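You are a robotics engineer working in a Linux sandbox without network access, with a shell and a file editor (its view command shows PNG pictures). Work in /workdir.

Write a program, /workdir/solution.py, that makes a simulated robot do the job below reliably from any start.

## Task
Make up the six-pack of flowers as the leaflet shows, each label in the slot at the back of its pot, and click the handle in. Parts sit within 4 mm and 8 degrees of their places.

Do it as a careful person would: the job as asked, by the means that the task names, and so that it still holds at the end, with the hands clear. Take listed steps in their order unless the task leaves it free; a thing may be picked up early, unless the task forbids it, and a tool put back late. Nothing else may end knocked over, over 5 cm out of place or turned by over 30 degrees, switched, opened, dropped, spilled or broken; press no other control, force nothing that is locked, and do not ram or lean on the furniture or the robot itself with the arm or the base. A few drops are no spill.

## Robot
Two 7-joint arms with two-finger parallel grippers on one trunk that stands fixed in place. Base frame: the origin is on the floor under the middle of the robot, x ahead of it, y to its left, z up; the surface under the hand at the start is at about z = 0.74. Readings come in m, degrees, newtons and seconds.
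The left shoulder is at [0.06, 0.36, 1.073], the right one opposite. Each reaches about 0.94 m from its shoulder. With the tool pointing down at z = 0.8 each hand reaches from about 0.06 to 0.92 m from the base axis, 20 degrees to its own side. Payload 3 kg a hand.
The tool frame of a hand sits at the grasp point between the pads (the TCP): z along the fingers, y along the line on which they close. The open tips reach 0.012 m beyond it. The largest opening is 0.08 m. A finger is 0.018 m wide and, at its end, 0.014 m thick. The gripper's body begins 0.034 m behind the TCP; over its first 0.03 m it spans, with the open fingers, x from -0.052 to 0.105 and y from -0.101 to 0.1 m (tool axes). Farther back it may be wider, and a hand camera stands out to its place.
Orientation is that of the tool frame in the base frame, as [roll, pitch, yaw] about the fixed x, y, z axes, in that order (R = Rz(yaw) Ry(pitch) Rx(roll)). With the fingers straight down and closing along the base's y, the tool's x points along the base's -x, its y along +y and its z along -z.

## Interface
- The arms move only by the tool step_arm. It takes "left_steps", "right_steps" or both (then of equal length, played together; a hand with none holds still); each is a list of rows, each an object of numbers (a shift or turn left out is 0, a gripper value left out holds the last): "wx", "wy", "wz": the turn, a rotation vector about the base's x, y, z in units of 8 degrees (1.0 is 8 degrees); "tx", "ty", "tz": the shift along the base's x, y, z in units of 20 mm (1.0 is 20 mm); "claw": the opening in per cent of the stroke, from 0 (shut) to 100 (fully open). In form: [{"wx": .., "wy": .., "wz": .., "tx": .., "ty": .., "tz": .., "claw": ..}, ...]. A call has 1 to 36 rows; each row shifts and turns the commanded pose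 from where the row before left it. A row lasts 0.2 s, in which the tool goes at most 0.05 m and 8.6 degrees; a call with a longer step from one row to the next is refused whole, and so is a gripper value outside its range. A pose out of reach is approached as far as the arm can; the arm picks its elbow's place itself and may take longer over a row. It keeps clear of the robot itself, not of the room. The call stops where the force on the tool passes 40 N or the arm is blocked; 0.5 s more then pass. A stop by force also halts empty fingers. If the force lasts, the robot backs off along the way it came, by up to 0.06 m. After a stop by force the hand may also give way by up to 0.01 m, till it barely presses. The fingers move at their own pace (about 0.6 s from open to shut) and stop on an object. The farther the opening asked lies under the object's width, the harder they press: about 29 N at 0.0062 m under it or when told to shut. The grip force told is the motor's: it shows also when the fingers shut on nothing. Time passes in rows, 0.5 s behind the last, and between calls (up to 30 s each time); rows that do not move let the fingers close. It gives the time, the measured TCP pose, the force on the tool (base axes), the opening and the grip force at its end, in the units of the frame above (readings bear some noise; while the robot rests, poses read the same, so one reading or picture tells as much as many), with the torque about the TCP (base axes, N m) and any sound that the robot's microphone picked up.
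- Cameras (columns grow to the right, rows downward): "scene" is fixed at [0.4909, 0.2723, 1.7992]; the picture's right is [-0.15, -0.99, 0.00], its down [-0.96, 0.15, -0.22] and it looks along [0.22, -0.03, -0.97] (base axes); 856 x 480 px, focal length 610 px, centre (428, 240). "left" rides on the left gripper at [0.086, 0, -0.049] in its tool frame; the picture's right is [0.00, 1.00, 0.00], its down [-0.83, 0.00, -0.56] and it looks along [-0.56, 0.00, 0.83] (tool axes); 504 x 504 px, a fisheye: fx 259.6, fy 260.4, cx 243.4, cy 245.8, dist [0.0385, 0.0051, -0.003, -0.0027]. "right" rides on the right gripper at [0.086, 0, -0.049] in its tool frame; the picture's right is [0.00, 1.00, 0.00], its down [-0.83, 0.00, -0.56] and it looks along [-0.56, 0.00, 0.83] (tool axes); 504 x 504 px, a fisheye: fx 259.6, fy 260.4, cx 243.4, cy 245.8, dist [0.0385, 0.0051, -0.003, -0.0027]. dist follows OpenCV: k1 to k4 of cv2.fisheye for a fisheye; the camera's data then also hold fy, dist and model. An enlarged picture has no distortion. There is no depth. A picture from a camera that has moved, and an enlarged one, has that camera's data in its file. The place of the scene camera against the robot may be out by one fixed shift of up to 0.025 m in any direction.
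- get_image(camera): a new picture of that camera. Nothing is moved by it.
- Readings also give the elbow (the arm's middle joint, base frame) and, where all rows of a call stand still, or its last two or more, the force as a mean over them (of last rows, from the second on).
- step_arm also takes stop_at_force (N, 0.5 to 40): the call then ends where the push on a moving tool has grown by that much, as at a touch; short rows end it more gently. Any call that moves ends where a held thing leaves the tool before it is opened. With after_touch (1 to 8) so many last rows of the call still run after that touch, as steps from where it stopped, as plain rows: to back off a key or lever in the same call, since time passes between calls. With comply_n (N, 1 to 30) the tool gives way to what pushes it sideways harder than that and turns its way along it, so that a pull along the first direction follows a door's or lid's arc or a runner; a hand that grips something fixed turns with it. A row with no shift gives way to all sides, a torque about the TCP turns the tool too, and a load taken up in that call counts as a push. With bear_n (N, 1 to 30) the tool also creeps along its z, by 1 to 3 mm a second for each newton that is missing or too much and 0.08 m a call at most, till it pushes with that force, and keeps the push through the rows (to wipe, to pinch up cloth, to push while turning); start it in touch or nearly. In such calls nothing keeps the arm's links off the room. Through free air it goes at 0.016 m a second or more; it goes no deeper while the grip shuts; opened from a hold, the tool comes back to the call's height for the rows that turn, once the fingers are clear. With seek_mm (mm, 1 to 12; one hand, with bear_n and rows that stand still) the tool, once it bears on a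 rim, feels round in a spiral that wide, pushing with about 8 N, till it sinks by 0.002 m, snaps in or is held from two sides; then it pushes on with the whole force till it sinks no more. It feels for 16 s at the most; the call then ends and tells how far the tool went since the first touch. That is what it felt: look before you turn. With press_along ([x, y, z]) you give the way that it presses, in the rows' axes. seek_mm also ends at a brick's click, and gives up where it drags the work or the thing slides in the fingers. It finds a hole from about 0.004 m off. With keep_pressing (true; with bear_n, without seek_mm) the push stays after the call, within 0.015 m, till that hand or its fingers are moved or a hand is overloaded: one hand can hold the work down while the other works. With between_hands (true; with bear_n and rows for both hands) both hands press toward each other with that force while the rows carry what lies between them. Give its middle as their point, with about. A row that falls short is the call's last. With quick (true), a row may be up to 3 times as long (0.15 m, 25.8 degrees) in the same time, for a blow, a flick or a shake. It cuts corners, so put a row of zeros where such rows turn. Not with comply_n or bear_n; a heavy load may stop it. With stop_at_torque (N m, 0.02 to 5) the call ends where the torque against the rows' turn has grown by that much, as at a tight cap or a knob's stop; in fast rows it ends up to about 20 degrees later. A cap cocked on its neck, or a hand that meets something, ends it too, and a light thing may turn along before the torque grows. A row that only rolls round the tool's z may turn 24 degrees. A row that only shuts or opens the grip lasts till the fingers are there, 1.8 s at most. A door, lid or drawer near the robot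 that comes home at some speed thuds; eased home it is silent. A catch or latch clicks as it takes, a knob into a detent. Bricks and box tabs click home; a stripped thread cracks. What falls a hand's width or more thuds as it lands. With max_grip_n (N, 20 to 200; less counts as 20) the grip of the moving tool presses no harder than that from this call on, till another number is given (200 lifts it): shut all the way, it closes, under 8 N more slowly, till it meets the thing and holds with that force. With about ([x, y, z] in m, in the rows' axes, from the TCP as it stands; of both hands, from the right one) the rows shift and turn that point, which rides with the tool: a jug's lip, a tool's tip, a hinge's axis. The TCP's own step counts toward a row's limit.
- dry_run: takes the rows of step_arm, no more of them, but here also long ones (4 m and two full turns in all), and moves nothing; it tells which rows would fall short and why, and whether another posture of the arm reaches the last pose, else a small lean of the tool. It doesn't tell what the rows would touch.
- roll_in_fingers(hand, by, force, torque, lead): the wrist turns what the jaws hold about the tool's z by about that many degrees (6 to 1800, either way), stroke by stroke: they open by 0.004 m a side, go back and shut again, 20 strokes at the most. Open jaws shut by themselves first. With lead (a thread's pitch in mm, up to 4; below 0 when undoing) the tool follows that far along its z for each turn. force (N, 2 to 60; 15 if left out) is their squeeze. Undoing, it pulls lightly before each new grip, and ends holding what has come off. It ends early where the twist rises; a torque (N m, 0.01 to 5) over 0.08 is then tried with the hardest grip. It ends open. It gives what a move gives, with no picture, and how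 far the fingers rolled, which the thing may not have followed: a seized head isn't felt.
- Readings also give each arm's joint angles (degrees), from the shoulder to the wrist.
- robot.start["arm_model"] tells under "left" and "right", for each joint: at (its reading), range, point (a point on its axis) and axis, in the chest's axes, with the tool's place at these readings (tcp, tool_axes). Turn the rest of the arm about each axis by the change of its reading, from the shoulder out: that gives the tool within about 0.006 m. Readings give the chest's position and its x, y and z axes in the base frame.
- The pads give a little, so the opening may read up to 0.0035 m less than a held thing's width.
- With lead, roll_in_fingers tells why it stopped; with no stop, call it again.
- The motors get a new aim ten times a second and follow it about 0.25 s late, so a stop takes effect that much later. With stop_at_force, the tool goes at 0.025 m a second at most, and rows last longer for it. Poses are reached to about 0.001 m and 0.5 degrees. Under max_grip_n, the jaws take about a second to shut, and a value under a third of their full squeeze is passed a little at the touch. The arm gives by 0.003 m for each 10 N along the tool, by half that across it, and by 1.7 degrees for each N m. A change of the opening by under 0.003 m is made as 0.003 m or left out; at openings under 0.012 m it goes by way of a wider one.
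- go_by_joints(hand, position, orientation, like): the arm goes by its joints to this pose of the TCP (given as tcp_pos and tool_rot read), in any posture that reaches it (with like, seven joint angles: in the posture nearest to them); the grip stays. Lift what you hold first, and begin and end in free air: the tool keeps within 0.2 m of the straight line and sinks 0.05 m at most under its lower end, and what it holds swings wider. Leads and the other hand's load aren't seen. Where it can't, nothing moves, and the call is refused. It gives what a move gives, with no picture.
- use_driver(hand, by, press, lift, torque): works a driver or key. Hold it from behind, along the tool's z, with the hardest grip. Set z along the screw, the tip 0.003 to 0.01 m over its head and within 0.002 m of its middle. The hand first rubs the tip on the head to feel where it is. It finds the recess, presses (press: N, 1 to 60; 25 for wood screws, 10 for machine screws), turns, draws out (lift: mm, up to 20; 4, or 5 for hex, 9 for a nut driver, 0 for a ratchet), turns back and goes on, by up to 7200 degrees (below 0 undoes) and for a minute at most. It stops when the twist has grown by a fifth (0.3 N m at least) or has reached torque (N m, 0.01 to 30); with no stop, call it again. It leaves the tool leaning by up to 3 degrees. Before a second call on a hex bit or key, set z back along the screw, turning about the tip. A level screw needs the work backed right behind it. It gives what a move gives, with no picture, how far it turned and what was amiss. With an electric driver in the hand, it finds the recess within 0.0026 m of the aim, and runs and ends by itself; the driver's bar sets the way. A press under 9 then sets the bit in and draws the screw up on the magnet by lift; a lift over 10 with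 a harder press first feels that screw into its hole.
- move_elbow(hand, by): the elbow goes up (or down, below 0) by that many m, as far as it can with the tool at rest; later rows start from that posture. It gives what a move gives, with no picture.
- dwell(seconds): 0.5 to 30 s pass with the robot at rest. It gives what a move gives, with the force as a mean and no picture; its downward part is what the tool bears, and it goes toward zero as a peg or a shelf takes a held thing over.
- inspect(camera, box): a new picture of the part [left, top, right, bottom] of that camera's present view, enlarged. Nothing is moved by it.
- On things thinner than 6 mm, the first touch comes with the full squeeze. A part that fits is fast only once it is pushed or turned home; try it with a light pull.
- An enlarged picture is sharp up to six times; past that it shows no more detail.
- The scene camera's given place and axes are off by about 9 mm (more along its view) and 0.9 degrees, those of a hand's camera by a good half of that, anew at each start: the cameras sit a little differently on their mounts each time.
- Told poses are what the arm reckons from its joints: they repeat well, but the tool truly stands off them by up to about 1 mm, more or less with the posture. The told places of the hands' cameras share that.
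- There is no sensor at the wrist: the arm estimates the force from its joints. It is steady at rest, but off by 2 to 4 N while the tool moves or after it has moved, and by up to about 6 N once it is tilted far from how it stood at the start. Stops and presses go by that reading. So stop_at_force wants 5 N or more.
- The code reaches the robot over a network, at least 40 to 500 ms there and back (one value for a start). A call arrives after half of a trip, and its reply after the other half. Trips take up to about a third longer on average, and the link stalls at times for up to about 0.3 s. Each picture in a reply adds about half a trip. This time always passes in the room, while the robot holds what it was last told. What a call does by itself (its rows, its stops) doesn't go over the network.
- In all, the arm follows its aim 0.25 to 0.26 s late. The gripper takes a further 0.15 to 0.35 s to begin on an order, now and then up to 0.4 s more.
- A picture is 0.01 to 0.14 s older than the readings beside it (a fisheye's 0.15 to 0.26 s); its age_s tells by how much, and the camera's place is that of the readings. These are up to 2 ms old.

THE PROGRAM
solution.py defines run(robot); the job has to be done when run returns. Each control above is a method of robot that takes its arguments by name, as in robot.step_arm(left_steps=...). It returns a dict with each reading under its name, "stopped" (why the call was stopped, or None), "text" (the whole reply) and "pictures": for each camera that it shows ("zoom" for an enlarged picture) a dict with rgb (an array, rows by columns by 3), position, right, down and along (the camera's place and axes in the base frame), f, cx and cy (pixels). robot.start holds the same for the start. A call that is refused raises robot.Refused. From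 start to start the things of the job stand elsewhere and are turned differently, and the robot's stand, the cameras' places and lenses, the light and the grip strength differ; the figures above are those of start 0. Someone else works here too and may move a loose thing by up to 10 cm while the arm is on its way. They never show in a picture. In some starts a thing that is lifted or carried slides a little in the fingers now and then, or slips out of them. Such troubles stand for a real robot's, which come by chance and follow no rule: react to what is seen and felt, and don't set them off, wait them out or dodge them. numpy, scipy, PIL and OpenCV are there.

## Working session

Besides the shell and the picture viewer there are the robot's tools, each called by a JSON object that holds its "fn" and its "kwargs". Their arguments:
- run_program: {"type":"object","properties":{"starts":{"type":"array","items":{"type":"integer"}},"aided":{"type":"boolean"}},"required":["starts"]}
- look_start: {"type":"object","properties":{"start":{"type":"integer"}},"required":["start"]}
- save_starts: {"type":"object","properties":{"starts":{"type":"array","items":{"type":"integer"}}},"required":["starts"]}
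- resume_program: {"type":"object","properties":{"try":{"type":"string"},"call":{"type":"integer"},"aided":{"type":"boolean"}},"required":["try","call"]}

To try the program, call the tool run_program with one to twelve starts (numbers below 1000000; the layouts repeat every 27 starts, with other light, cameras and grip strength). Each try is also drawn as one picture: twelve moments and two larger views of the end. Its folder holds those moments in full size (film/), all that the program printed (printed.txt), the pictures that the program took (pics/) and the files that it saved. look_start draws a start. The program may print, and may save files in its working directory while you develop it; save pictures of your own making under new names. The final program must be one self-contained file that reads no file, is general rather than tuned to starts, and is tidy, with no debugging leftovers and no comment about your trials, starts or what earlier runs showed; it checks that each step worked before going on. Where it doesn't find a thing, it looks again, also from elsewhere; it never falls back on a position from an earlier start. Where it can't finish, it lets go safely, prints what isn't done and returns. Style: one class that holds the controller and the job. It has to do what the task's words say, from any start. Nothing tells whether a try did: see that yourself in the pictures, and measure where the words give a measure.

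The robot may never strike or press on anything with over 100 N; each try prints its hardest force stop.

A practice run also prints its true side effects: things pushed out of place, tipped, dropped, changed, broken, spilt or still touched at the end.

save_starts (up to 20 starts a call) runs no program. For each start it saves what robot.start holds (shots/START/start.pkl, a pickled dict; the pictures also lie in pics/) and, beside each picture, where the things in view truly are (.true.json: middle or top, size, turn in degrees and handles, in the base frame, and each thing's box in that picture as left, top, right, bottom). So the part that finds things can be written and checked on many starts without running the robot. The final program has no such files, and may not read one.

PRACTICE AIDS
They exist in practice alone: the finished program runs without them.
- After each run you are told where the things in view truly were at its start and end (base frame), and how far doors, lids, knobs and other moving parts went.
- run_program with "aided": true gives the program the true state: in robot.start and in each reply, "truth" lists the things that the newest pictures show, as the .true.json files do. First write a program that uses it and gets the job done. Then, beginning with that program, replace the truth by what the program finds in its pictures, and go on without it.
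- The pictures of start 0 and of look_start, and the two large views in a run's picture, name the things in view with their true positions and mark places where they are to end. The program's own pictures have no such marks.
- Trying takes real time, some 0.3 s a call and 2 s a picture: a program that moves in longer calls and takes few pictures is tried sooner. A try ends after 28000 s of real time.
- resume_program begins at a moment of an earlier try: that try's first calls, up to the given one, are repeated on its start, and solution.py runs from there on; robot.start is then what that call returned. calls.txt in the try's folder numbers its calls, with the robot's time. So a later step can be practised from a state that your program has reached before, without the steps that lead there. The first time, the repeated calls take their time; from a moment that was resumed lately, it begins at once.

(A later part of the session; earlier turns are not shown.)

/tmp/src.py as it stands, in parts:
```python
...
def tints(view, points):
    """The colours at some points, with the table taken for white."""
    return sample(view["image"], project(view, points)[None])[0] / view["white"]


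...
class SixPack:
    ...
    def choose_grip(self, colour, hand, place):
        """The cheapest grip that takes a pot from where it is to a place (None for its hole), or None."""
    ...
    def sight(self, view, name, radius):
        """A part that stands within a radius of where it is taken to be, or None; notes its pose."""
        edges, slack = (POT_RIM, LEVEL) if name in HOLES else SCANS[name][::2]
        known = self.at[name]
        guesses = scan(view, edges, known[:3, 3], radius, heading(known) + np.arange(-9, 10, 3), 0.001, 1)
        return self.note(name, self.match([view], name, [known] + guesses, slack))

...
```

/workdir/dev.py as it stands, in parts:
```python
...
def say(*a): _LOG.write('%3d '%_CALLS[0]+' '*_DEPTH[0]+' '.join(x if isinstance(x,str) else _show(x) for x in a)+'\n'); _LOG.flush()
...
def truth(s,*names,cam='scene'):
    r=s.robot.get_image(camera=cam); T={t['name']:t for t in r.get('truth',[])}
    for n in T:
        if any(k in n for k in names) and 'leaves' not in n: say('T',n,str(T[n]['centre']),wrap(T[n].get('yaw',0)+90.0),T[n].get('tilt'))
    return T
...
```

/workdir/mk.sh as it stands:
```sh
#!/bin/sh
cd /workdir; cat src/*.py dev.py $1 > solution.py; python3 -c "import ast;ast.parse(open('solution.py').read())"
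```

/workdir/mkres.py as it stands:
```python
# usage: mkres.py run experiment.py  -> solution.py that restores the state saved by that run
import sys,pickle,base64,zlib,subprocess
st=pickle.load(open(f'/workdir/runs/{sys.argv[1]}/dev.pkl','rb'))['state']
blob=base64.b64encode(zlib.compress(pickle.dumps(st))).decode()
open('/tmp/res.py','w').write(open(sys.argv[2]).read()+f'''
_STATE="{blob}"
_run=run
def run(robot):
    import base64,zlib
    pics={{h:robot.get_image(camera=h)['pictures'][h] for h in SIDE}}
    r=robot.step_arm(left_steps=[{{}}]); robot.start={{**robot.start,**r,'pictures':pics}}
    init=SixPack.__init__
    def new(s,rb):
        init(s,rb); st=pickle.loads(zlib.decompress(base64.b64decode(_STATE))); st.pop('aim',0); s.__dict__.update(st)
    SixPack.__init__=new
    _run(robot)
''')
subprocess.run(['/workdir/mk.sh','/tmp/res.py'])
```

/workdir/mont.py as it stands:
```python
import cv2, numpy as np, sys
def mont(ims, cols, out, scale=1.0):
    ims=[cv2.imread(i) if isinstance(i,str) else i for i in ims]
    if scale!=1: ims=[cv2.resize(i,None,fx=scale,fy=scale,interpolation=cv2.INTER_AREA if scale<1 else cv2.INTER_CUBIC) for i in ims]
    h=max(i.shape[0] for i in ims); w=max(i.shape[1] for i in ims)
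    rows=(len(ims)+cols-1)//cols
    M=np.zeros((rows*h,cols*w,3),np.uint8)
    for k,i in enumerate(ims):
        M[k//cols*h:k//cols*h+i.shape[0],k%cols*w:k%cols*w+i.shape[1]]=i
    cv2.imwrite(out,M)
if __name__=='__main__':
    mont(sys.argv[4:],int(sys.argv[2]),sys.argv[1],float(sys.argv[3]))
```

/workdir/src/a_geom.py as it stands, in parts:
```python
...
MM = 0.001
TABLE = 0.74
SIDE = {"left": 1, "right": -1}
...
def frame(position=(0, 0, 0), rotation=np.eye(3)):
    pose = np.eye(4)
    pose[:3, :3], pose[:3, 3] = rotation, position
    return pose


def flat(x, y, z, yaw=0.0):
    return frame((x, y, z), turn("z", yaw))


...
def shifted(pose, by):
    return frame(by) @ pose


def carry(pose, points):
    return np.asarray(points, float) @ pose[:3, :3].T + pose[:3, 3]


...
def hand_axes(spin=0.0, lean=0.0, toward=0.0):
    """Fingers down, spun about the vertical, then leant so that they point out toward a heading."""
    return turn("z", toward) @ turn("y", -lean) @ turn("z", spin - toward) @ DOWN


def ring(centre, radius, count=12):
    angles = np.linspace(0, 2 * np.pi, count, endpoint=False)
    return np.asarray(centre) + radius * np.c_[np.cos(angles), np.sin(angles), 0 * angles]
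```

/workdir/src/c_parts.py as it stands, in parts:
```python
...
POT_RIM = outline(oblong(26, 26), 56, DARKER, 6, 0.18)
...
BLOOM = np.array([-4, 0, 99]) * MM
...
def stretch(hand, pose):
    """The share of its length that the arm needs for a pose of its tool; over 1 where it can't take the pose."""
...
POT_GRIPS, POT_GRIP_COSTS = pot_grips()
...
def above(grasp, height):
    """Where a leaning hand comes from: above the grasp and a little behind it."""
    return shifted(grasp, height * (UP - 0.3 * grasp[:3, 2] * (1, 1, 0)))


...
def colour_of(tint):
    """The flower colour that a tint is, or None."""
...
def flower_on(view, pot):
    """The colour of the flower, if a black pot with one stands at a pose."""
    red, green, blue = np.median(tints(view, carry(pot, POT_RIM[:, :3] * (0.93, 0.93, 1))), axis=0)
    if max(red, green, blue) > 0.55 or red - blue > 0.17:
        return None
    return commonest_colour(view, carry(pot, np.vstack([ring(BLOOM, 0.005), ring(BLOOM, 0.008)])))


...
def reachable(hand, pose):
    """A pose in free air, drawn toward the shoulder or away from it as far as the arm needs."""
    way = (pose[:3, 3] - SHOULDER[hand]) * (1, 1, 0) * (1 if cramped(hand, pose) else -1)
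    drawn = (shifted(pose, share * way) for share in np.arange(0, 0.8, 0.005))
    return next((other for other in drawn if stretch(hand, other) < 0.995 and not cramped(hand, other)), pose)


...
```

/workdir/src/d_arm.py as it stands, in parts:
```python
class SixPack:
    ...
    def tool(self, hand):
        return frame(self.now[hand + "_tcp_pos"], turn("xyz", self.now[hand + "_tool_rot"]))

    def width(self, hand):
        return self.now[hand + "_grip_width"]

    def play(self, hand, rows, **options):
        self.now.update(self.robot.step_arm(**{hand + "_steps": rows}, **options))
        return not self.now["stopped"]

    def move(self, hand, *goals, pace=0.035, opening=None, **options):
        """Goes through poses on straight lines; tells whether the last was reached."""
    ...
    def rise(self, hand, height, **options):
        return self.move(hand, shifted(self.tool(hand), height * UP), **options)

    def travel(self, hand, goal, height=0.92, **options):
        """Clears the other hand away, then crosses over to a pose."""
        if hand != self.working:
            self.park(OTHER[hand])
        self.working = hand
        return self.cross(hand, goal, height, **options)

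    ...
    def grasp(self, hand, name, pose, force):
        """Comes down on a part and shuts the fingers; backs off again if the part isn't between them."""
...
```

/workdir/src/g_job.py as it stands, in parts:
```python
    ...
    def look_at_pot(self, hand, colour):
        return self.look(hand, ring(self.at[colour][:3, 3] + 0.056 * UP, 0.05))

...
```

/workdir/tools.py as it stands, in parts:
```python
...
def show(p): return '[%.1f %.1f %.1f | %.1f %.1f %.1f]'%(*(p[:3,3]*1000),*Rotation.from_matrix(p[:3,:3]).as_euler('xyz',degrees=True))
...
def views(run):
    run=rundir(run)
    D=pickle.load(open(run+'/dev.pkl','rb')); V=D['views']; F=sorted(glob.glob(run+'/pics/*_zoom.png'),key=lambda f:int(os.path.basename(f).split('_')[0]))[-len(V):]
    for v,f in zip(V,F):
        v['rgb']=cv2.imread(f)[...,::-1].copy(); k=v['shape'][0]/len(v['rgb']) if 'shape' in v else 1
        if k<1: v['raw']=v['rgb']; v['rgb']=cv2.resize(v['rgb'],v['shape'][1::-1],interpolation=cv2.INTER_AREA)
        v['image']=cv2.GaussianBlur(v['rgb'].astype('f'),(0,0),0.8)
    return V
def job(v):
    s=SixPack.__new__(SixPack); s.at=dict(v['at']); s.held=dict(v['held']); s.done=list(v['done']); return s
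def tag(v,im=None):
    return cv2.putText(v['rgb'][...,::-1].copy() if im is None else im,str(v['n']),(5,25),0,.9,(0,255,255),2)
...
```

{"fn": "run_program", "kwargs": {"starts": [61,62,64,65,66,67,68,69], "aided": true}}

```text
start 61: the program ran to its end; ended at 656 s after 330 calls; force stops 0; side effects: pack handle is still touched; picture: runs/023_start61/film.png
truly, at the start (base frame, m): plant carrier middle [0.715, 0.201, 0.758], turned -107.0 degrees; pot deck middle [0.635, 0.51, 0.758], turned -100.0 degrees; red flower middle [0.833, -0.083, 0.768], turned -101.0 degrees; red label middle [0.592, -0.089, 0.78], turned -84.0 degrees; yellow flower middle [0.735, -0.193, 0.768], turned -107.0 degrees; yellow label middle [0.649, -0.138, 0.78], turned -84.0 degrees; purple flower middle [0.758, 0.015, 0.768], turned -91.0 degrees; purple label middle [0.636, -0.029, 0.78], turned -84.0 degrees; white flower middle [0.828, -0.203, 0.768], turned -66.0 degrees; white label middle [0.601, -0.143, 0.78], turned -84.0 degrees; orange flower middle [0.751, -0.063, 0.768], turned -83.0 degrees; orange label middle [0.589, -0.034, 0.78], turned -84.0 degrees; pink flower middle [0.844, 0.004, 0.768], turned -90.0 degrees; pink label middle [0.643, -0.083, 0.78], turned -84.0 degrees; carrier handle middle [0.809, 0.51, 0.819], turned -78.0 degrees; yellow flower leaves middle [0.733, -0.191, 0.822], turned to 0.0 degrees (shut 0.0, open 75.0)
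truly, at the end (base frame, m): plant carrier middle [0.709, 0.2, 0.758], turned -107.0 degrees; pot deck middle [0.71, 0.201, 0.771], turned -107.0 degrees; red flower middle [0.765, 0.259, 0.773], turned -107.0 degrees; red label middle [0.78, 0.254, 0.809], turned -107.0 degrees; yellow flower middle [0.745, 0.19, 0.773], turned -106.0 degrees; yellow label middle [0.76, 0.186, 0.809], turned -107.0 degrees; purple flower middle [0.723, 0.122, 0.773], turned -107.0 degrees; purple label middle [0.738, 0.117, 0.809], turned -107.0 degrees; white flower middle [0.696, 0.28, 0.773], turned -107.0 degrees; white label middle [0.713, 0.276, 0.809], turned -107.0 degrees; orange flower middle [0.676, 0.21, 0.773], turned -107.0 degrees; orange label middle [0.69, 0.206, 0.809], turned -107.0 degrees; pink flower middle [0.654, 0.143, 0.773], turned -107.0 degrees; pink label middle [0.671, 0.138, 0.809], turned -107.0 degrees; carrier handle middle [0.659, 0.613, 0.993], turned -108.0 degrees; orange flower leaves middle [0.672, 0.21, 0.826], turned to -0.0 degrees (shut 0.0, open 75.0)
truly, parts that move: yellow flower leaves turns from 0 (shut) to 75 (open) degrees: 0 at the start, 0 to 0 on the way, 0 at the end; purple flower leaves turns from 0 (shut) to 75 (open) degrees: -0 at the start, -0 to -0 on the way, -0 at the end; orange flower leaves turns from 0 (shut) to 75 (open) degrees: -0 at the start, -0 to -0 on the way, -0 at the end; red flower leaves turns from 0 (shut) to 75 (open) degrees: 0 at the start, 0 to 0 on the way, 0 at the end; pink flower leaves turns from 0 (shut) to 75 (open) degrees: -0 at the start, -0 to 0.5 on the way, -0 at the end; white flower leaves turns from 0 (shut) to 75 (open) degrees: -0 at the start, -0 to -0 on the way, -0 at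 the end
ot be put in its place")
RuntimeError: the handle could not be put in its place

start 62: the program ran to its end; ended at 253 s after 105 calls; force stops 0; side effects: pack pot pink on the floor; picture: runs/023_start62/film.png
truly, at the start (base frame, m): plant carrier middle [0.746, 0.193, 0.758], turned -87.0 degrees; pot deck middle [0.671, 0.544, 0.758], turned -105.0 degrees; red flower middle [0.907, -0.08, 0.768], turned -81.0 degrees; red label middle [0.601, -0.063, 0.78], turned -85.0 degrees; yellow flower middle [0.708, -0.206, 0.768], turned -79.0 degrees; yellow label middle [0.657, -0.113, 0.78], turned -85.0 degrees; purple flower middle [0.721, 0.015, 0.768], turned -85.0 degrees; purple label middle [0.647, -0.003, 0.78], turned -85.0 degrees; white flower middle [0.792, -0.204, 0.768], turned -75.0 degrees; white label middle [0.609, -0.117, 0.78], turned -85.0 degrees; orange flower middle [0.758, -0.072, 0.768], turned -74.0 degrees; orange label middle [0.599, -0.008, 0.78], turned -85.0 degrees; pink flower middle [0.88, 0.012, 0.768], turned -103.0 degrees; pink label middle [0.652, -0.058, 0.78], turned -85.0 degrees; carrier handle middle [0.904, 0.406, 0.819], turned -89.0 degrees; yellow flower leaves middle [0.704, -0.205, 0.822], turned to 0.0 degrees (shut 0.0, open 75.0)
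truly, at the end (base frame, m): plant carrier middle [0.747, 0.193, 0.758], turned -87.0 degrees; pot deck middle [0.747, 0.193, 0.771], turned -87.0 degrees; red flower middle [0.907, -0.08, 0.768], turned -81.0 degrees; red label middle [0.601, -0.063, 0.78], turned -85.0 degrees; yellow flower middle [0.783, 0.195, 0.773], turned -87.0 degrees; yellow label middle [0.657, -0.113, 0.78], turned -85.0 degrees; purple flower middle [0.787, 0.123, 0.773], turned -87.0 degrees; purple label middle [0.647, -0.003, 0.78], turned -85.0 degrees; white flower middle [0.792, -0.204, 0.768], turned -75.0 degrees; white label middle [0.609, -0.117, 0.78], turned -85.0 degrees; orange flower middle [0.758, -0.072, 0.768], turned -74.0 degrees; orange label middle [0.599, -0.008, 0.78], turned -85.0 degrees; pink flower middle [0.296, 0.103, 0.023], turned -95.0 degrees; pink label middle [0.652, -0.058, 0.78], turned -85.0 degrees; carrier handle middle [0.904, 0.406, 0.819], turned -89.0 degrees; white flower leaves middle [0.788, -0.206, 0.822], turned to -0.0 degrees (shut 0.0, open 75.0)
truly, parts that move: yellow flower leaves turns from 0 (shut) to 75 (open) degrees: 0 at the start, 0 to 0 on the way, 0 at the end; purple flower leaves turns from 0 (shut) to 75 (open) degrees: -0 at the start, -0 to -0 on the way, -0 at the end; pink flower leaves turns from 0 (shut) to 75 (open) degrees: -0 at the start, -0 to -0 on the way, 0 at the end; orange flower leaves turns from 0 (shut) to 75 (open) degrees: -0 at the start, -0 to -0 on the way, -0 at the end; white flower leaves turns from 0 (shut) to 75 (open) degrees: -0 at the start, -0 to -0 on the way, -0 at the end
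se RuntimeError("not found: " + ", ".join(names))
RuntimeError: not found: pink

start 64: the program ran to its end; ended at 669 s after 284 calls; force stops 0; side effects: none; picture: runs/023_start64/film.png
truly, at the start (base frame, m): plant carrier middle [0.74, 0.209, 0.758], turned -101.0 degrees; pot deck middle [0.645, 0.523, 0.758], turned -86.0 degrees; red flower middle [0.835, -0.083, 0.768], turned -74.0 degrees; red label middle [0.6, -0.074, 0.78], turned -86.0 degrees; yellow flower middle [0.721, -0.19, 0.768], turned -75.0 degrees; yellow label middle [0.654, -0.125, 0.78], turned -86.0 degrees; purple flower middle [0.748, 0.021, 0.768], turned -109.0 degrees; purple label middle [0.646, -0.016, 0.78], turned -86.0 degrees; white flower middle [0.906, -0.179, 0.768], turned -74.0 degrees; white label middle [0.607, -0.129, 0.78], turned -86.0 degrees; orange flower middle [0.728, -0.083, 0.768], turned -107.0 degrees; orange label middle [0.598, -0.019, 0.78], turned -86.0 degrees; pink flower middle [0.857, -0.003, 0.768], turned -97.0 degrees; pink label middle [0.65, -0.07, 0.78], turned -86.0 degrees; carrier handle middle [0.826, 0.514, 0.819], turned -77.0 degrees; yellow flower leaves middle [0.718, -0.189, 0.822], turned to 0.0 degrees (shut 0.0, open 75.0)
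truly, at the end (base frame, m): plant carrier middle [0.74, 0.209, 0.758], turned -101.0 degrees; pot deck middle [0.739, 0.21, 0.771], turned -101.0 degrees; red flower middle [0.789, 0.273, 0.773], turned -101.0 degrees; red label middle [0.806, 0.27, 0.809], turned -101.0 degrees; yellow flower middle [0.775, 0.202, 0.773], turned -101.0 degrees; yellow label middle [0.79, 0.2, 0.809], turned -101.0 degrees; purple flower middle [0.762, 0.132, 0.773], turned -101.0 degrees; purple label middle [0.777, 0.129, 0.809], turned -101.0 degrees; white flower middle [0.718, 0.287, 0.773], turned -101.0 degrees; white label middle [0.735, 0.283, 0.809], turned -101.0 degrees; orange flower middle [0.705, 0.216, 0.773], turned -101.0 degrees; orange label middle [0.72, 0.213, 0.809], turned -101.0 degrees; pink flower middle [0.69, 0.147, 0.773], turned -101.0 degrees; pink label middle [0.707, 0.144, 0.809], turned -103.0 degrees; carrier handle middle [0.74, 0.209, 0.82], turned -101.0 degrees; deck rest middle [0.645, 0.523, 0.748], turned -86.0 degrees
truly, parts that move: yellow flower leaves turns from 0 (shut) to 75 (open) degrees: 0 at the start, 0 to 0 on the way, 0 at the end; purple flower leaves turns from 0 (shut) to 75 (open) degrees: -0 at the start, -0 to -0 on the way, -0 at the end; red flower leaves turns from 0 (shut) to 75 (open) degrees: 0 at the start, 0 to 0 on the way, 0 at the end; pink flower leaves turns from 0 (shut) to 75 (open) degrees: -0 at the start, -0 to 0.6 on the way, -0 at the end; orange flower leaves turns from 0 (shut) to 75 (open) degrees: -0 at the start, -0 to -0 on the way, -0 at the end; white flower leaves turns from 0 (shut) to 75 (open) degrees: -0 at the start, -0 to -0 on the way, -0 at the end

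start 65: the program ran to its end; ended at 587 s after 285 calls; force stops 0; side effects: none; picture: runs/023_start65/film.png
truly, at the start (base frame, m): plant carrier middle [0.795, 0.219, 0.758], turned -79.0 degrees; pot deck middle [0.632, 0.532, 0.758], turned -79.0 degrees; red flower middle [0.802, -0.072, 0.768], turned -60.0 degrees; red label middle [0.588, 0.03, 0.78], turned -90.0 degrees; yellow flower middle [0.678, -0.199, 0.768], turned -109.0 degrees; yellow label middle [0.638, -0.025, 0.78], turned -90.0 degrees; purple flower middle [0.717, -0.038, 0.768], turned -103.0 degrees; purple label middle [0.638, 0.085, 0.78], turned -90.0 degrees; white flower middle [0.9, -0.196, 0.768], turned -61.0 degrees; white label middle [0.59, -0.025, 0.78], turned -90.0 degrees; orange flower middle [0.714, -0.119, 0.768], turned -88.0 degrees; orange label middle [0.59, 0.085, 0.78], turned -90.0 degrees; pink flower middle [0.84, 0.017, 0.768], turned -72.0 degrees; pink label middle [0.638, 0.03, 0.78], turned -90.0 degrees; carrier handle middle [0.845, 0.532, 0.819], turned -81.0 degrees; yellow flower leaves middle [0.675, -0.196, 0.822], turned to 0.0 degrees (shut 0.0, open 75.0)
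truly, at the end (base frame, m): plant carrier middle [0.795, 0.219, 0.758], turned -79.0 degrees; pot deck middle [0.795, 0.219, 0.771], turned -79.0 degrees; red flower middle [0.817, 0.297, 0.773], turned -79.0 degrees; red label middle [0.832, 0.3, 0.809], turned -79.0 degrees; yellow flower middle [0.83, 0.226, 0.773], turned -80.0 degrees; yellow label middle [0.847, 0.229, 0.809], turned -79.0 degrees; purple flower middle [0.844, 0.155, 0.773], turned -80.0 degrees; purple label middle [0.86, 0.157, 0.809], turned -79.0 degrees; white flower middle [0.747, 0.283, 0.773], turned -79.0 degrees; white label middle [0.763, 0.285, 0.809], turned -79.0 degrees; orange flower middle [0.759, 0.212, 0.773], turned -79.0 degrees; orange label middle [0.775, 0.215, 0.809], turned -79.0 degrees; pink flower middle [0.772, 0.142, 0.773], turned -79.0 degrees; pink label middle [0.79, 0.146, 0.809], turned -79.0 degrees; carrier handle middle [0.795, 0.219, 0.82], turned -79.0 degrees; deck rest middle [0.632, 0.532, 0.748], turned -80.0 degrees
truly, parts that move: yellow flower leaves turns from 0 (shut) to 75 (open) degrees: 0 at the start, 0 to 0 on the way, 0 at the end; pink flower leaves turns from 0 (shut) to 75 (open) degrees: -0 at the start, -0 to -0 on the way, -0 at the end; purple flower leaves turns from 0 (shut) to 75 (open) degrees: -0 at the start, -0 to -0 on the way, -0 at the end; orange flower leaves turns from 0 (shut) to 75 (open) degrees: -0 at the start, -0 to -0 on the way, -0 at the end; red flower leaves turns from 0 (shut) to 75 (open) degrees: 0 at the start, 0 to 0 on the way, 0 at the end; white flower leaves turns from 0 (shut) to 75 (open) degrees: -0 at the start, -0 to -0 on the way, -0 at the end

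start 66: the program ran to its end; ended at 269 s after 114 calls; force stops 0; side effects: none; picture: runs/023_start66/film.png
truly, at the start (base frame, m): plant carrier middle [0.729, 0.211, 0.758], turned -93.0 degrees; pot deck middle [0.637, 0.529, 0.758], turned -100.0 degrees; red flower middle [0.838, -0.087, 0.768], turned -107.0 degrees; red label middle [0.588, -0.037, 0.78], turned -103.0 degrees; yellow flower middle [0.732, -0.165, 0.768], turned -93.0 degrees; yellow label middle [0.625, -0.102, 0.78], turned -103.0 degrees; purple flower middle [0.763, 0.011, 0.768], turned -91.0 degrees; purple label middle [0.65, 0.005, 0.78], turned -103.0 degrees; white flower middle [0.928, -0.121, 0.768], turned -101.0 degrees; white label middle [0.579, -0.091, 0.78], turned -103.0 degrees; orange flower middle [0.759, -0.069, 0.768], turned -103.0 degrees; orange label middle [0.603, 0.016, 0.78], turned -103.0 degrees; pink flower middle [0.843, -0.002, 0.768], turned -99.0 degrees; pink label middle [0.638, -0.048, 0.78], turned -103.0 degrees; carrier handle middle [0.842, 0.507, 0.819], turned -88.0 degrees; yellow flower leaves middle [0.729, -0.163, 0.822], turned to 0.0 degrees (shut 0.0, open 75.0)
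truly, at the end (base frame, m): plant carrier middle [0.729, 0.211, 0.758], turned -93.0 degrees; pot deck middle [0.729, 0.21, 0.771], turned -93.0 degrees; red flower middle [0.838, -0.087, 0.768], turned -107.0 degrees; red label middle [0.588, -0.037, 0.78], turned -103.0 degrees; yellow flower middle [0.765, 0.208, 0.773], turned -93.0 degrees; yellow label middle [0.625, -0.102, 0.78], turned -103.0 degrees; purple flower middle [0.762, 0.136, 0.773], turned -93.0 degrees; purple label middle [0.65, 0.005, 0.78], turned -103.0 degrees; white flower middle [0.928, -0.121, 0.768], turned -101.0 degrees; white label middle [0.579, -0.091, 0.78], turned -103.0 degrees; orange flower middle [0.569, 0.091, 0.768], turned -103.0 degrees; orange label middle [0.603, 0.016, 0.78], turned -103.0 degrees; pink flower middle [0.787, 0.059, 0.763], turned -73.0 degrees; pink label middle [0.638, -0.048, 0.78], turned -103.0 degrees; carrier handle middle [0.842, 0.507, 0.819], turned -88.0 degrees; deck rest middle [0.637, 0.529, 0.748], turned -100.0 degrees
truly, parts that move: yellow flower leaves turns from 0 (shut) to 75 (open) degrees: 0 at the start, 0 to 0 on the way, 0 at the end; purple flower leaves turns from 0 (shut) to 75 (open) degrees: -0 at the start, -0 to -0 on the way, -0 at the end; orange flower leaves turns from 0 (shut) to 75 (open) degrees: -0 at the start, -0 to -0 on the way, -0 at the end; pink flower leaves turns from 0 (shut) to 75 (open) degrees: -0 at the start, -0 to -0 on the way, -0 at the end; red flower leaves turns from 0 (shut) to 75 (open) degrees: 0 at the start, 0 to 0 on the way, 0 at the end
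se RuntimeError("not found: " + ", ".join(names))
RuntimeError: not found: pink

start 67: the program ran to its end; ended at 601 s after 270 calls; force stops 0; side effects: none; picture: runs/023_start67/film.png
truly, at the start (base frame, m): plant carrier middle [0.736, 0.205, 0.758], turned -82.0 degrees; pot deck middle [0.639, 0.502, 0.758], turned -98.0 degrees; red flower middle [0.819, -0.078, 0.768], turned -88.0 degrees; red label middle [0.607, -0.047, 0.78], turned -78.0 degrees; yellow flower middle [0.758, -0.158, 0.768], turned -89.0 degrees; yellow label middle [0.668, -0.09, 0.78], turned -78.0 degrees; purple flower middle [0.743, 0.008, 0.768], turned -81.0 degrees; purple label middle [0.645, 0.018, 0.78], turned -78.0 degrees; white flower middle [0.867, -0.153, 0.768], turned -77.0 degrees; white label middle [0.621, -0.1, 0.78], turned -78.0 degrees; orange flower middle [0.745, -0.071, 0.768], turned -84.0 degrees; orange label middle [0.598, 0.007, 0.78], turned -78.0 degrees; pink flower middle [0.841, -0.002, 0.768], turned -103.0 degrees; pink label middle [0.656, -0.036, 0.78], turned -78.0 degrees; carrier handle middle [0.797, 0.497, 0.819], turned -95.0 degrees; yellow flower leaves middle [0.755, -0.157, 0.822], turned to 0.0 degrees (shut 0.0, open 75.0)
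truly, at the end (base frame, m): plant carrier middle [0.736, 0.205, 0.758], turned -82.0 degrees; pot deck middle [0.736, 0.205, 0.771], turned -82.0 degrees; red flower middle [0.763, 0.282, 0.773], turned -82.0 degrees; red label middle [0.779, 0.283, 0.809], turned -82.0 degrees; yellow flower middle [0.772, 0.209, 0.773], turned -83.0 degrees; yellow label middle [0.789, 0.211, 0.809], turned -82.0 degrees; purple flower middle [0.782, 0.139, 0.773], turned -82.0 degrees; purple label middle [0.797, 0.141, 0.809], turned -82.0 degrees; white flower middle [0.691, 0.271, 0.773], turned -82.0 degrees; white label middle [0.706, 0.273, 0.809], turned -82.0 degrees; orange flower middle [0.702, 0.199, 0.773], turned -82.0 degrees; orange label middle [0.719, 0.202, 0.809], turned -82.0 degrees; pink flower middle [0.71, 0.129, 0.773], turned -82.0 degrees; pink label middle [0.728, 0.132, 0.809], turned -82.0 degrees; carrier handle middle [0.736, 0.205, 0.82], turned -82.0 degrees; deck rest middle [0.639, 0.502, 0.748], turned -98.0 degrees
truly, parts that move: yellow flower leaves turns from 0 (shut) to 75 (open) degrees: 0 at the start, 0 to 0 on the way, 0 at the end; purple flower leaves turns from 0 (shut) to 75 (open) degrees: -0 at the start, -0 to -0 on the way, -0 at the end; orange flower leaves turns from 0 (shut) to 75 (open) degrees: -0 at the start, -0 to -0 on the way, -0 at the end; red flower leaves turns from 0 (shut) to 75 (open) degrees: 0 at the start, 0 to 0 on the way, 0 at the end; pink flower leaves turns from 0 (shut) to 75 (open) degrees: -0 at the start, -0.3 to 1.4 on the way, -0 at the end; white flower leaves turns from 0 (shut) to 75 (open) degrees: -0 at the start, -0 to -0 on the way, -0 at the end

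start 68: the program ran to its end; ended at 347 s after 104 calls; force stops 0; side effects: none; picture: runs/023_start68/film.png
truly, at the start (base frame, m): plant carrier middle [0.774, 0.243, 0.758], turned -89.0 degrees; pot deck middle [0.704, 0.532, 0.758], turned -102.0 degrees; red flower middle [0.896, -0.08, 0.768], turned -73.0 degrees; red label middle [0.596, -0.027, 0.78], turned -106.0 degrees; yellow flower middle [0.76, -0.19, 0.768], turned -85.0 degrees; yellow label middle [0.63, -0.094, 0.78], turned -106.0 degrees; purple flower middle [0.76, 0.038, 0.768], turned -79.0 degrees; purple label middle [0.66, 0.012, 0.78], turned -106.0 degrees; white flower middle [0.845, -0.191, 0.768], turned -67.0 degrees; white label middle [0.584, -0.081, 0.78], turned -106.0 degrees; orange flower middle [0.733, -0.076, 0.768], turned -104.0 degrees; orange label middle [0.614, 0.025, 0.78], turned -106.0 degrees; pink flower middle [0.842, -0.001, 0.768], turned -104.0 degrees; pink label middle [0.645, -0.041, 0.78], turned -106.0 degrees; carrier handle middle [0.873, 0.528, 0.819], turned -85.0 degrees; yellow flower leaves middle [0.756, -0.188, 0.822], turned to 0.0 degrees (shut 0.0, open 75.0)
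truly, at the end (base frame, m): plant carrier middle [0.774, 0.243, 0.758], turned -90.0 degrees; pot deck middle [0.775, 0.243, 0.771], turned -89.0 degrees; red flower middle [0.896, -0.08, 0.768], turned -73.0 degrees; red label middle [0.596, -0.027, 0.78], turned -106.0 degrees; yellow flower middle [0.76, -0.19, 0.768], turned -85.0 degrees; yellow label middle [0.63, -0.094, 0.78], turned -106.0 degrees; purple flower middle [0.812, 0.172, 0.773], turned -89.0 degrees; purple label middle [0.66, 0.012, 0.78], turned -106.0 degrees; white flower middle [0.845, -0.191, 0.768], turned -67.0 degrees; white label middle [0.584, -0.081, 0.78], turned -106.0 degrees; orange flower middle [0.59, 0.323, 0.768], turned -92.0 degrees; orange label middle [0.614, 0.025, 0.78], turned -106.0 degrees; pink flower middle [0.907, 0.001, 0.768], turned -104.0 degrees; pink label middle [0.645, -0.041, 0.78], turned -106.0 degrees; carrier handle middle [0.873, 0.528, 0.819], turned -85.0 degrees; purple flower leaves middle [0.808, 0.172, 0.826], turned to -0.0 degrees (shut 0.0, open 75.0)
truly, parts that move: yellow flower leaves turns from 0 (shut) to 75 (open) degrees: 0 at the start, 0 to 0 on the way, 0 at the end; purple flower leaves turns from 0 (shut) to 75 (open) degrees: -0 at the start, -0 to -0 on the way, -0 at the end; orange flower leaves turns from 0 (shut) to 75 (open) degrees: -0 at the start, -0 to -0 on the way, -0 at the end; pink flower leaves turns from 0 (shut) to 75 (open) degrees: -0 at the start, -0 to -0 on the way, 0 at the end
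t the remaining pots")
RuntimeError: no way was found to set the remaining pots

start 69: the program ran to its end; ended at 483 s after 161 calls; force stops 0; side effects: none; picture: runs/023_start69/film.png
truly, at the start (base frame, m): plant carrier middle [0.71, 0.22, 0.758], turned -98.0 degrees; pot deck middle [0.626, 0.494, 0.758], turned -94.0 degrees; red flower middle [0.833, -0.059, 0.768], turned -91.0 degrees; red label middle [0.61, -0.097, 0.78], turned -98.0 degrees; yellow flower middle [0.748, -0.202, 0.768], turned -76.0 degrees; yellow label middle [0.653, -0.158, 0.78], turned -98.0 degrees; purple flower middle [0.762, 0.038, 0.768], turned -82.0 degrees; purple label middle [0.667, -0.049, 0.78], turned -98.0 degrees; white flower middle [0.888, -0.2, 0.768], turned -79.0 degrees; white label middle [0.605, -0.152, 0.78], turned -98.0 degrees; orange flower middle [0.753, -0.082, 0.768], turned -88.0 degrees; orange label middle [0.62, -0.043, 0.78], turned -98.0 degrees; pink flower middle [0.837, 0.014, 0.768], turned -91.0 degrees; pink label middle [0.66, -0.103, 0.78], turned -98.0 degrees; carrier handle middle [0.823, 0.542, 0.819], turned -81.0 degrees; yellow flower leaves middle [0.744, -0.201, 0.822], turned to 0.0 degrees (shut 0.0, open 75.0)
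truly, at the end (base frame, m): plant carrier middle [0.71, 0.22, 0.758], turned -98.0 degrees; pot deck middle [0.71, 0.22, 0.771], turned -97.0 degrees; red flower middle [0.833, -0.059, 0.768], turned -91.0 degrees; red label middle [0.61, -0.097, 0.78], turned -98.0 degrees; yellow flower middle [0.745, 0.215, 0.773], turned -98.0 degrees; yellow label middle [0.653, -0.158, 0.78], turned -98.0 degrees; purple flower middle [0.762, 0.038, 0.768], turned -82.0 degrees; purple label middle [0.667, -0.049, 0.78], turned -98.0 degrees; white flower middle [0.888, -0.2, 0.768], turned -79.0 degrees; white label middle [0.605, -0.152, 0.78], turned -98.0 degrees; orange flower middle [0.582, 0.061, 0.768], turned -103.0 degrees; orange label middle [0.62, -0.043, 0.78], turned -98.0 degrees; pink flower middle [0.837, 0.014, 0.768], turned -91.0 degrees; pink label middle [0.66, -0.103, 0.78], turned -98.0 degrees; carrier handle middle [0.823, 0.542, 0.819], turned -81.0 degrees; purple flower leaves middle [0.758, 0.037, 0.821], turned to -0.0 degrees (shut 0.0, open 75.0)
truly, parts that move: yellow flower leaves turns from 0 (shut) to 75 (open) degrees: 0 at the start, 0 to 0 on the way, 0 at the end; purple flower leaves turns from 0 (shut) to 75 (open) degrees: -0 at the start, -0 to -0 on the way, -0 at the end; orange flower leaves turns from 0 (shut) to 75 (open) degrees: -0 at the start, -0 to -0 on the way, -0 at the end; red flower leaves turns from 0 (shut) to 75 (open) degrees: 0 at the start, 0 to 0 on the way, 0 at the end; white flower leaves turns from 0 (shut) to 75 (open) degrees: -0 at the start, -0 to -0 on the way, -0 at the end
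t the remaining pots")
RuntimeError: no way was found to set the remaining pots
```

```bash
cd /workdir; python3 sm.py 023 130 > /tmp/o.txt; awk '/==/{n=0} n++<14' /tmp/o.txt
```

```text
== 023_start61 330   655.6
207 match v67 block None 0.43
207 > search (block)
210 < set_label False
268 match v84 handle None 0.44
270 HELD handle true-believed(tool) [ 1.8 0.1 -4.3] tilt 2 believed 0.1 w 0.0174
271 HELD handle true-believed(tool) [ 1.8 0.1 -4.3] tilt 2 believed 0.1 w 0.0174
272 move left STOP [715.6 204.7 918.9|155.3 1.2 71.2] err [ 0.7 -0.8 31.6] F [ 0.8 -0.1 -1.8] w 0.0174 6 (left hand): touch; the c
272 < fit_handle False
274 HELD handle true-believed(tool) [ 2.2 -0.9 -5. ] tilt 3 believed 0.5 w 0.0174
275 HELD handle true-believed(tool) [ 2.2 -0.9 -5. ] tilt 3 believed 0.5 w 0.0174
277 HELD handle true-believed(tool) [ 1.1 0.5 -4.8] tilt 2 believed 0.0 w 0.0174
278 HELD handle true-believed(tool) [ 1.1 0.5 -4.8] tilt 2 believed 0.0 w 0.0174
280 HELD handle true-believed(tool) [ 1.8 -0.5 -5.5] tilt 2 believed 0.3 w 0.0174
== 023_start62 105   252.9
 56 HELD purple true-believed(tool) [0.7 0.5 2.1] tilt 0 believed 3.8 w 0.0515
 82 TEXT heard: thud, thud
 82 TEXT stopped in row 18 (left hand): the held thing left the tool; the commanded pose is now the measured one
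 82 move left STOP [609.6 116.4 858.8|180.0 -34.9 -10.8] err [ 0.8 -0.2 3.7] F [-1.4 -0.8 1.6] w 0.0319 18 (left hand): the held t
 82 > mourn left
 83 > search (pink)
105 Error RuntimeError('not found: pink')
== 023_start64 284   668.4
== 023_start65 285   587
== 023_start66 114   268.9
 91 TEXT heard: thud
 91 TEXT stopped in row 9 (left hand): the held thing left the tool; the commanded pose is now the measured one
 91 move left STOP [853.8 52.8 896.9|180.0 -30.0 -9.7] err [-0.5 -0.9 42.1] F [ 1.4 -1.6 1.6] w 0.0371 9 (left hand): the held thi
 91 > mourn left
 92 > search (pink)
114 Error RuntimeError('not found: pink')
== 023_start67 270   600.6
 32 HELD deck true-believed(tool) [-2.9 -0. 7.1] tilt 1 believed 0.3 w 0.0242
129 TRUE white flower [0.935, -0.201, 0.768] 10 tilt 0 was [0.867, -0.153, 0.768]
129 match v46 white None 0.05
129 < take_pot False
129 > search (white)
== 023_start68 104   346.5
 74 TRUE pink flower [0.907, 0.001, 0.768] -14 tilt 0 was [0.842, -0.001, 0.768]
 74 match v26 pink None 0.05
 74 < take_pot False
 74 > search (yellow red pink orange white)
 77 > search (yellow red pink orange white)
 98 > search (yellow red pink orange white)
104 Error RuntimeError('no way was found to set the remaining pots')
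== 023_start69 161   482.5
 31 TEXT stopped in row 6 (left hand): the held thing left the tool; the commanded pose is now the measured one
 31 move left STOP [636.5 460.2 860.4|179.9 -18.1 85.8] err [-73.7 236.7 14.8] F [-0.3 -0.3 0.6] w 0 6 (left hand): the held thing
 32 HELD deck true-believed(tool) [ 5. -14.2 104.5] tilt 0 believed 0.1 w 0
 32 > mourn left
 33 > search (deck)
 35 < mourn False
 35 < lay_deck False
 95 < take_pot False
 95 > search (purple red pink orange white)
103 < take_pot False
103 > search (purple red pink orange white)
109 < take_pot False
109 > search (purple red pink orange white)
```

```bash
cd /workdir && sed -n '/^ 8[0-9] .*take_pot purple/,$p;' runs/023_start69/trace.txt | head -3; grep -n -B7 -m1 "< take_pot False" runs/023_start69/trace.txt | cut -c1-150; grep -E "> (take|put)_pot|claw|TEXT" runs/023_start62/trace.txt | tail -6 | cut -c1-120; sed -n 80,82p runs/023_start62/calls.txt; sed -n 89,91p runs/023_start66/calls.txt;  grep -E "> put_pot" runs/023_start66/trace.txt | cut -c1-100; grep -E "match v(8[2-7]) " runs/023_start61/trace.txt | cut -c1-100; python3 - <<'E'
from tools import *
ims=[]
V=views('023:66'); ims+=[tag(V[i]) for i in range(len(V)-9,len(V)-6)]
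V=views('023:61'); ims+=[tag(V[i]) for i in (84,85)]
V=views('023:69'); ims+=[tag(V[i]) for i in (33,)]
mont([cv2.resize(i,(400,400)) for i in ims],3,'v/a.png',.85)
E
```

```text
92- 90  move left STOP [565.1 63.6 799.3|179.9 -25.0 -13.5] err [ 0.2 -1.   8.6] F [-0.1  0.4  0.9] w 0.0516 2 (left hand): touch; the commanded pose 
93- 91  claw left 0.058 -> 0.0576
94- 93    TRUE orange flower [0.582, 0.061, 0.768] -13 tilt 0 was [0.582, 0.061, 0.828]
95- 93  match v31 orange [582.0 60.8 740.1|-0.0 -0.0 -13.4] 0.86
96- 93 < put_pot True
97- 93 > take_pot purple left None
98- 95  match v32 purple [761.5 37.5 740.1|-0.0 0.0 8.2] 0.90
99: 95 < take_pot False
 75 > take_pot pink left [619.7 113.5 740.0|0.0 0.0 -10.8]
 81  claw left 0 -> 0.0518
 81 > put_pot pink left [619.7 113.5 740.0|0.0 0.0 -10.8]
 82  TEXT heard: thud, thud
 82  TEXT stopped in row 18 (left hand): the held thing left the tool; the commanded pose is now the measured one
 83   claw left 0.07 -> 0.0703
80 196.2 s step_arm
81 198.4 s step_arm
82 203.0 s step_arm
89 211.2 s step_arm
90 213.0 s step_arm
91 215.5 s step_arm
 49 > put_pot yellow left None
 63 > put_pot purple left None
 77 > put_pot orange left [568.7 91.3 740.0|0.0 0.0 -12.6]
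 90 > put_pot pink left [868.7 51.3 740.0|0.0 0.0 -9.8]
265   match v82 handle [714.7 198.9 791.7|-1.0 0.1 -17.7] 0.50
265   match v82 carrier [714.9 201.8 739.9|0.0 0.0 -17.5] 0.89
268   match v84 handle None 0.44
268   match v84 handle [719.2 203.5 776.7|2.6 -0.8 -16.4] 0.49
268   match v84 carrier [715.2 201.4 740.0|0.0 0.0 -17.5] 0.87
271   match v86 handle [713.9 200.7 780.8|-0.5 0.2 -17.5] 0.66
271   match v86 carrier [714.9 201.6 740.0|0.0 0.0 -17.5] 0.80
```

View /workdir/v/a.png

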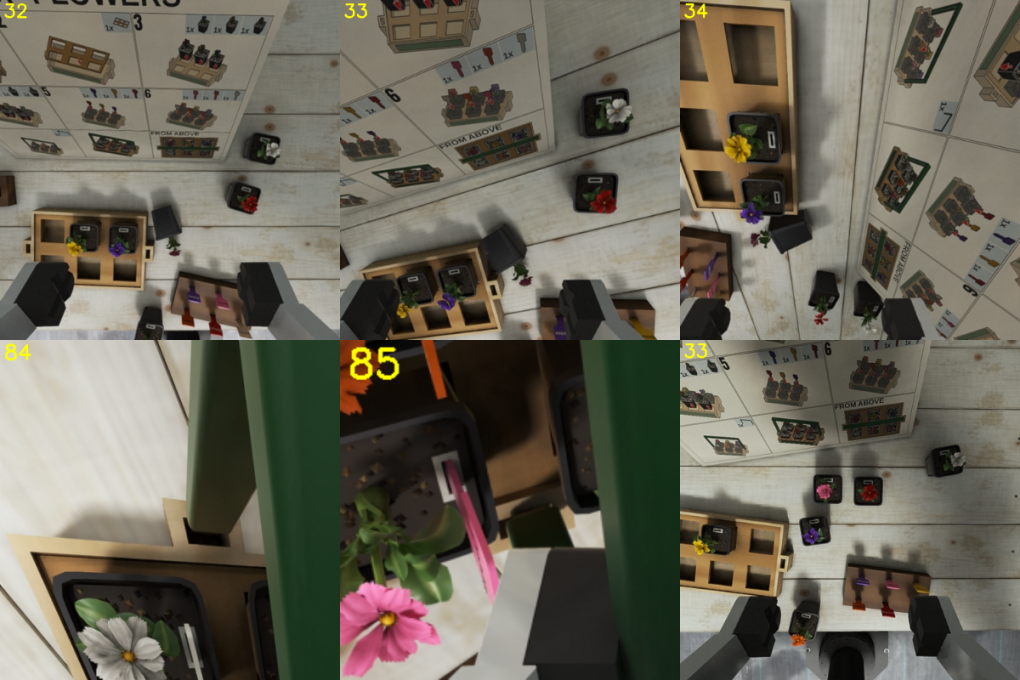

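```bash
cd /workdir && python3 - <<'E'
from tools import *
V=views('023:69'); v=V[32]; s=job(v); s.sight(v,'purple',.012); P=s.at['purple']
print(flower_on(v,P),np.median(tints(v,carry(P,POT_RIM[:,:3]*(.93,.93,1))),axis=0),[colour_of(t) for t in tints(v,carry(P,ring(BLOOM,.008)))],tints(v,carry(P,ring(BLOOM,.008)))[:3],v['white'], s.choose_grip('purple','left',None) is None)
V=views('023:68'); v=V[-1]; P=v['at']['pink']; print(show(P),[[round(min(stretch(h,P@g) for g in POT_GRIPS[k*32:k*32+32]),4) for k in range(4)] for h in SIDE],show(v['at']['red']))
E
cat > ex.py <<'E'
def experiment(s):
    h='left'; s.held={h:('pink',np.eye(4))}
    truth(s,'pink f',cam='left')
    ok=s.rise(h,.04,pace=.01)
    for k in range(12):
        if not ok: break
        ok=s.move(h,shifted(s.tool(h),(.005*(-1)**k,.03*(-1)**(k//2),0)),pace=.012); say(s.tool(h),s.width(h),s.now['clock'])
    s.play(h,[{}]*3); truth(s,'pink f',cam='left')
E
python3 mkres.py 023_start66 ex.py
```

```text
None [0.1   0.093 0.109] [None, None, None, None, 'purple', 'purple', None, None, None, None, 'purple', 'purple'] [[0.085 0.035 0.174]
 [0.076 0.035 0.149]
 [0.1   0.035 0.198]] [160.91  157.666 147.163] False
[907.6 0.3 740.0 | -0.0 0.0 -14.4] [[2.0, 2.0, 2.0, 2.0], [2.0, 2.0, 2.0, 2.0]] [896.0 -81.4 740.0 | 0.0 0.0 16.8]
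```

{"fn": "resume_program", "kwargs": {"try": "023_start66", "call": 90, "aided": true}}

```text
start 66: the program ran to its end; ended at 223 s after 10 calls; force stops 0; side effects: none; picture: runs/024_start66/film.png
truly, at the start (base frame, m): plant carrier middle [0.729, 0.211, 0.758], turned -93.0 degrees; pot deck middle [0.637, 0.529, 0.758], turned -100.0 degrees; red flower middle [0.838, -0.087, 0.768], turned -107.0 degrees; red label middle [0.588, -0.037, 0.78], turned -103.0 degrees; yellow flower middle [0.732, -0.165, 0.768], turned -93.0 degrees; yellow label middle [0.625, -0.102, 0.78], turned -103.0 degrees; purple flower middle [0.763, 0.011, 0.768], turned -91.0 degrees; purple label middle [0.65, 0.005, 0.78], turned -103.0 degrees; white flower middle [0.928, -0.121, 0.768], turned -101.0 degrees; white label middle [0.579, -0.091, 0.78], turned -103.0 degrees; orange flower middle [0.759, -0.069, 0.768], turned -103.0 degrees; orange label middle [0.603, 0.016, 0.78], turned -103.0 degrees; pink flower middle [0.843, -0.002, 0.768], turned -99.0 degrees; pink label middle [0.638, -0.048, 0.78], turned -103.0 degrees; carrier handle middle [0.842, 0.507, 0.819], turned -88.0 degrees; yellow flower leaves middle [0.729, -0.163, 0.822], turned to 0.0 degrees (shut 0.0, open 75.0)
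truly, at the end (base frame, m): plant carrier middle [0.729, 0.211, 0.758], turned -93.0 degrees; pot deck middle [0.729, 0.21, 0.771], turned -93.0 degrees; red flower middle [0.838, -0.087, 0.768], turned -107.0 degrees; red label middle [0.588, -0.037, 0.78], turned -103.0 degrees; yellow flower middle [0.765, 0.208, 0.773], turned -93.0 degrees; yellow label middle [0.625, -0.102, 0.78], turned -103.0 degrees; purple flower middle [0.762, 0.136, 0.773], turned -93.0 degrees; purple label middle [0.65, 0.005, 0.78], turned -103.0 degrees; white flower middle [0.928, -0.121, 0.768], turned -101.0 degrees; white label middle [0.579, -0.091, 0.78], turned -103.0 degrees; pink flower middle [0.773, 0.044, 0.763], turned -102.0 degrees; pink label middle [0.638, -0.048, 0.78], turned -103.0 degrees; carrier handle middle [0.842, 0.507, 0.819], turned -88.0 degrees; red flower leaves middle [0.834, -0.085, 0.823], turned to 0.0 degrees (shut 0.0, open 75.0); purple flower leaves middle [0.758, 0.137, 0.826], turned to -0.0 degrees (shut 0.0, open 75.0); pink flower leaves middle [0.72, 0.056, 0.765], turned to -0.0 degrees (shut 0.0, open 75.0)
truly, parts that move: yellow flower leaves turns from 0 (shut) to 75 (open) degrees: 0 at the start, 0 to 0 on the way, 0 at the end; purple flower leaves turns from 0 (shut) to 75 (open) degrees: -0 at the start, -0 to -0 on the way, -0 at the end; orange flower leaves turns from 0 (shut) to 75 (open) degrees: -0 at the start, -0 to -0 on the way, -0 at the end; pink flower leaves turns from 0 (shut) to 75 (open) degrees: -0 at the start, -0 to -0 on the way, -0 at the end; red flower leaves turns from 0 (shut) to 75 (open) degrees: 0 at the start, 0 to 0 on the way, 0 at the end
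```

```bash
cd /workdir && cat runs/024_start66/trace.txt | cut -c1-150
```

```text
  1 T pink flower [0.843, -0.002, 0.768] -9 0
  3 [833.5 31.2 835.0|179.8 -29.8 -9.0] 0.0516 217.8
  4 [828.5 60.9 835.1|179.9 -29.8 -9.0] 0.0516 219.3
  5 TEXT stopped in row 4 (left hand): the held thing left the tool; the commanded pose is now the measured one
  5 move left STOP [832.7 30.7 834.6|179.9 -29.7 -8.9] err [-0.8 -0.2 -0.5] F [-0.6 -0.3 -0.1] w 0.0423 4 (left hand): the held thing left the tool; t
  5 [832.7 30.7 834.6|179.9 -29.7 -8.9] 0.0423 221
  7 T pink flower [0.773, 0.044, 0.763] -12 83
  7 end (deck yellow purple) {left[9.5 -2.5 5.2|-0.3 0.0 0.1] right[1.9 -2.4 0.2|-0.4 -0.2 0.1]} clock 222.2
```

```bash
cd /workdir && grep -E "> take_pot pink" runs/023_start66/trace.txt | cut -c1-60; cat > ex.py <<'E'
LEAN,AHEAD,HEIGHT,LIFT=50,4,55,.045
def experiment(s):
    h='left'; s.held={}; s.at['pink']=flat(.843,-.002,TABLE,-9); s.working=h
    g=frame((-AHEAD*MM,0,HEIGHT*MM),hand_axes(180,LEAN))
    s.travel(h,reachable(h,above(s.at['pink']@g,.07)),opening=.066)
    s.sight(s.look_at_pot(h,'pink'),'pink',.012); G=s.at['pink']@g
    s.move(h,above(G,.035)); s.grasp(h,'pink',G,20)
    ok=s.rise(h,LIFT,pace=.01)
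    for k in range(12):
        if not ok: break
        ok=s.move(h,shifted(s.tool(h),(0,.03*(-1)**(k//2),0)),pace=.012); say(s.tool(h),s.width(h),s.now['clock'])
    s.play(h,[{}]*3); truth(s,'pink f',cam='left')
E
python3 mkres.py 023_start66 ex.py
```

```text
 84 > take_pot pink left [868.7 51.3 740.0|0.0 0.0 -9.8]
```

{"fn": "resume_program", "kwargs": {"try": "023_start66", "call": 84, "aided": true}}

```text
start 66: the program ran to its end; ended at 221 s after 14 calls; force stops 0; side effects: none; picture: runs/025_start66/film.png
truly, at the start (base frame, m): plant carrier middle [0.729, 0.211, 0.758], turned -93.0 degrees; pot deck middle [0.637, 0.529, 0.758], turned -100.0 degrees; red flower middle [0.838, -0.087, 0.768], turned -107.0 degrees; red label middle [0.588, -0.037, 0.78], turned -103.0 degrees; yellow flower middle [0.732, -0.165, 0.768], turned -93.0 degrees; yellow label middle [0.625, -0.102, 0.78], turned -103.0 degrees; purple flower middle [0.763, 0.011, 0.768], turned -91.0 degrees; purple label middle [0.65, 0.005, 0.78], turned -103.0 degrees; white flower middle [0.928, -0.121, 0.768], turned -101.0 degrees; white label middle [0.579, -0.091, 0.78], turned -103.0 degrees; orange flower middle [0.759, -0.069, 0.768], turned -103.0 degrees; orange label middle [0.603, 0.016, 0.78], turned -103.0 degrees; pink flower middle [0.843, -0.002, 0.768], turned -99.0 degrees; pink label middle [0.638, -0.048, 0.78], turned -103.0 degrees; carrier handle middle [0.842, 0.507, 0.819], turned -88.0 degrees; yellow flower leaves middle [0.729, -0.163, 0.822], turned to 0.0 degrees (shut 0.0, open 75.0)
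truly, at the end (base frame, m): plant carrier middle [0.729, 0.211, 0.758], turned -93.0 degrees; pot deck middle [0.729, 0.21, 0.771], turned -93.0 degrees; red flower middle [0.838, -0.087, 0.768], turned -107.0 degrees; red label middle [0.588, -0.037, 0.78], turned -103.0 degrees; yellow flower middle [0.765, 0.208, 0.773], turned -93.0 degrees; yellow label middle [0.625, -0.102, 0.78], turned -103.0 degrees; purple flower middle [0.762, 0.136, 0.773], turned -93.0 degrees; purple label middle [0.65, 0.005, 0.78], turned -103.0 degrees; white flower middle [0.928, -0.121, 0.768], turned -101.0 degrees; white label middle [0.579, -0.091, 0.78], turned -103.0 degrees; orange label middle [0.603, 0.016, 0.78], turned -103.0 degrees; pink flower middle [0.768, 0.023, 0.763], turned -78.0 degrees; pink label middle [0.638, -0.048, 0.78], turned -103.0 degrees; carrier handle middle [0.842, 0.507, 0.819], turned -88.0 degrees; red flower leaves middle [0.834, -0.085, 0.823], turned to 0.0 degrees (shut 0.0, open 75.0); purple flower leaves middle [0.758, 0.137, 0.826], turned to -0.0 degrees (shut 0.0, open 75.0)
truly, parts that move: yellow flower leaves turns from 0 (shut) to 75 (open) degrees: 0 at the start, 0 to 0 on the way, 0 at the end; purple flower leaves turns from 0 (shut) to 75 (open) degrees: -0 at the start, -0 to -0 on the way, -0 at the end; orange flower leaves turns from 0 (shut) to 75 (open) degrees: -0 at the start, -0 to -0 on the way, -0 at the end; pink flower leaves turns from 0 (shut) to 75 (open) degrees: -0 at the start, -0 to -0 on the way, -0 at the end; red flower leaves turns from 0 (shut) to 75 (open) degrees: 0 at the start, 0 to 0 on the way, 0 at the end
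```

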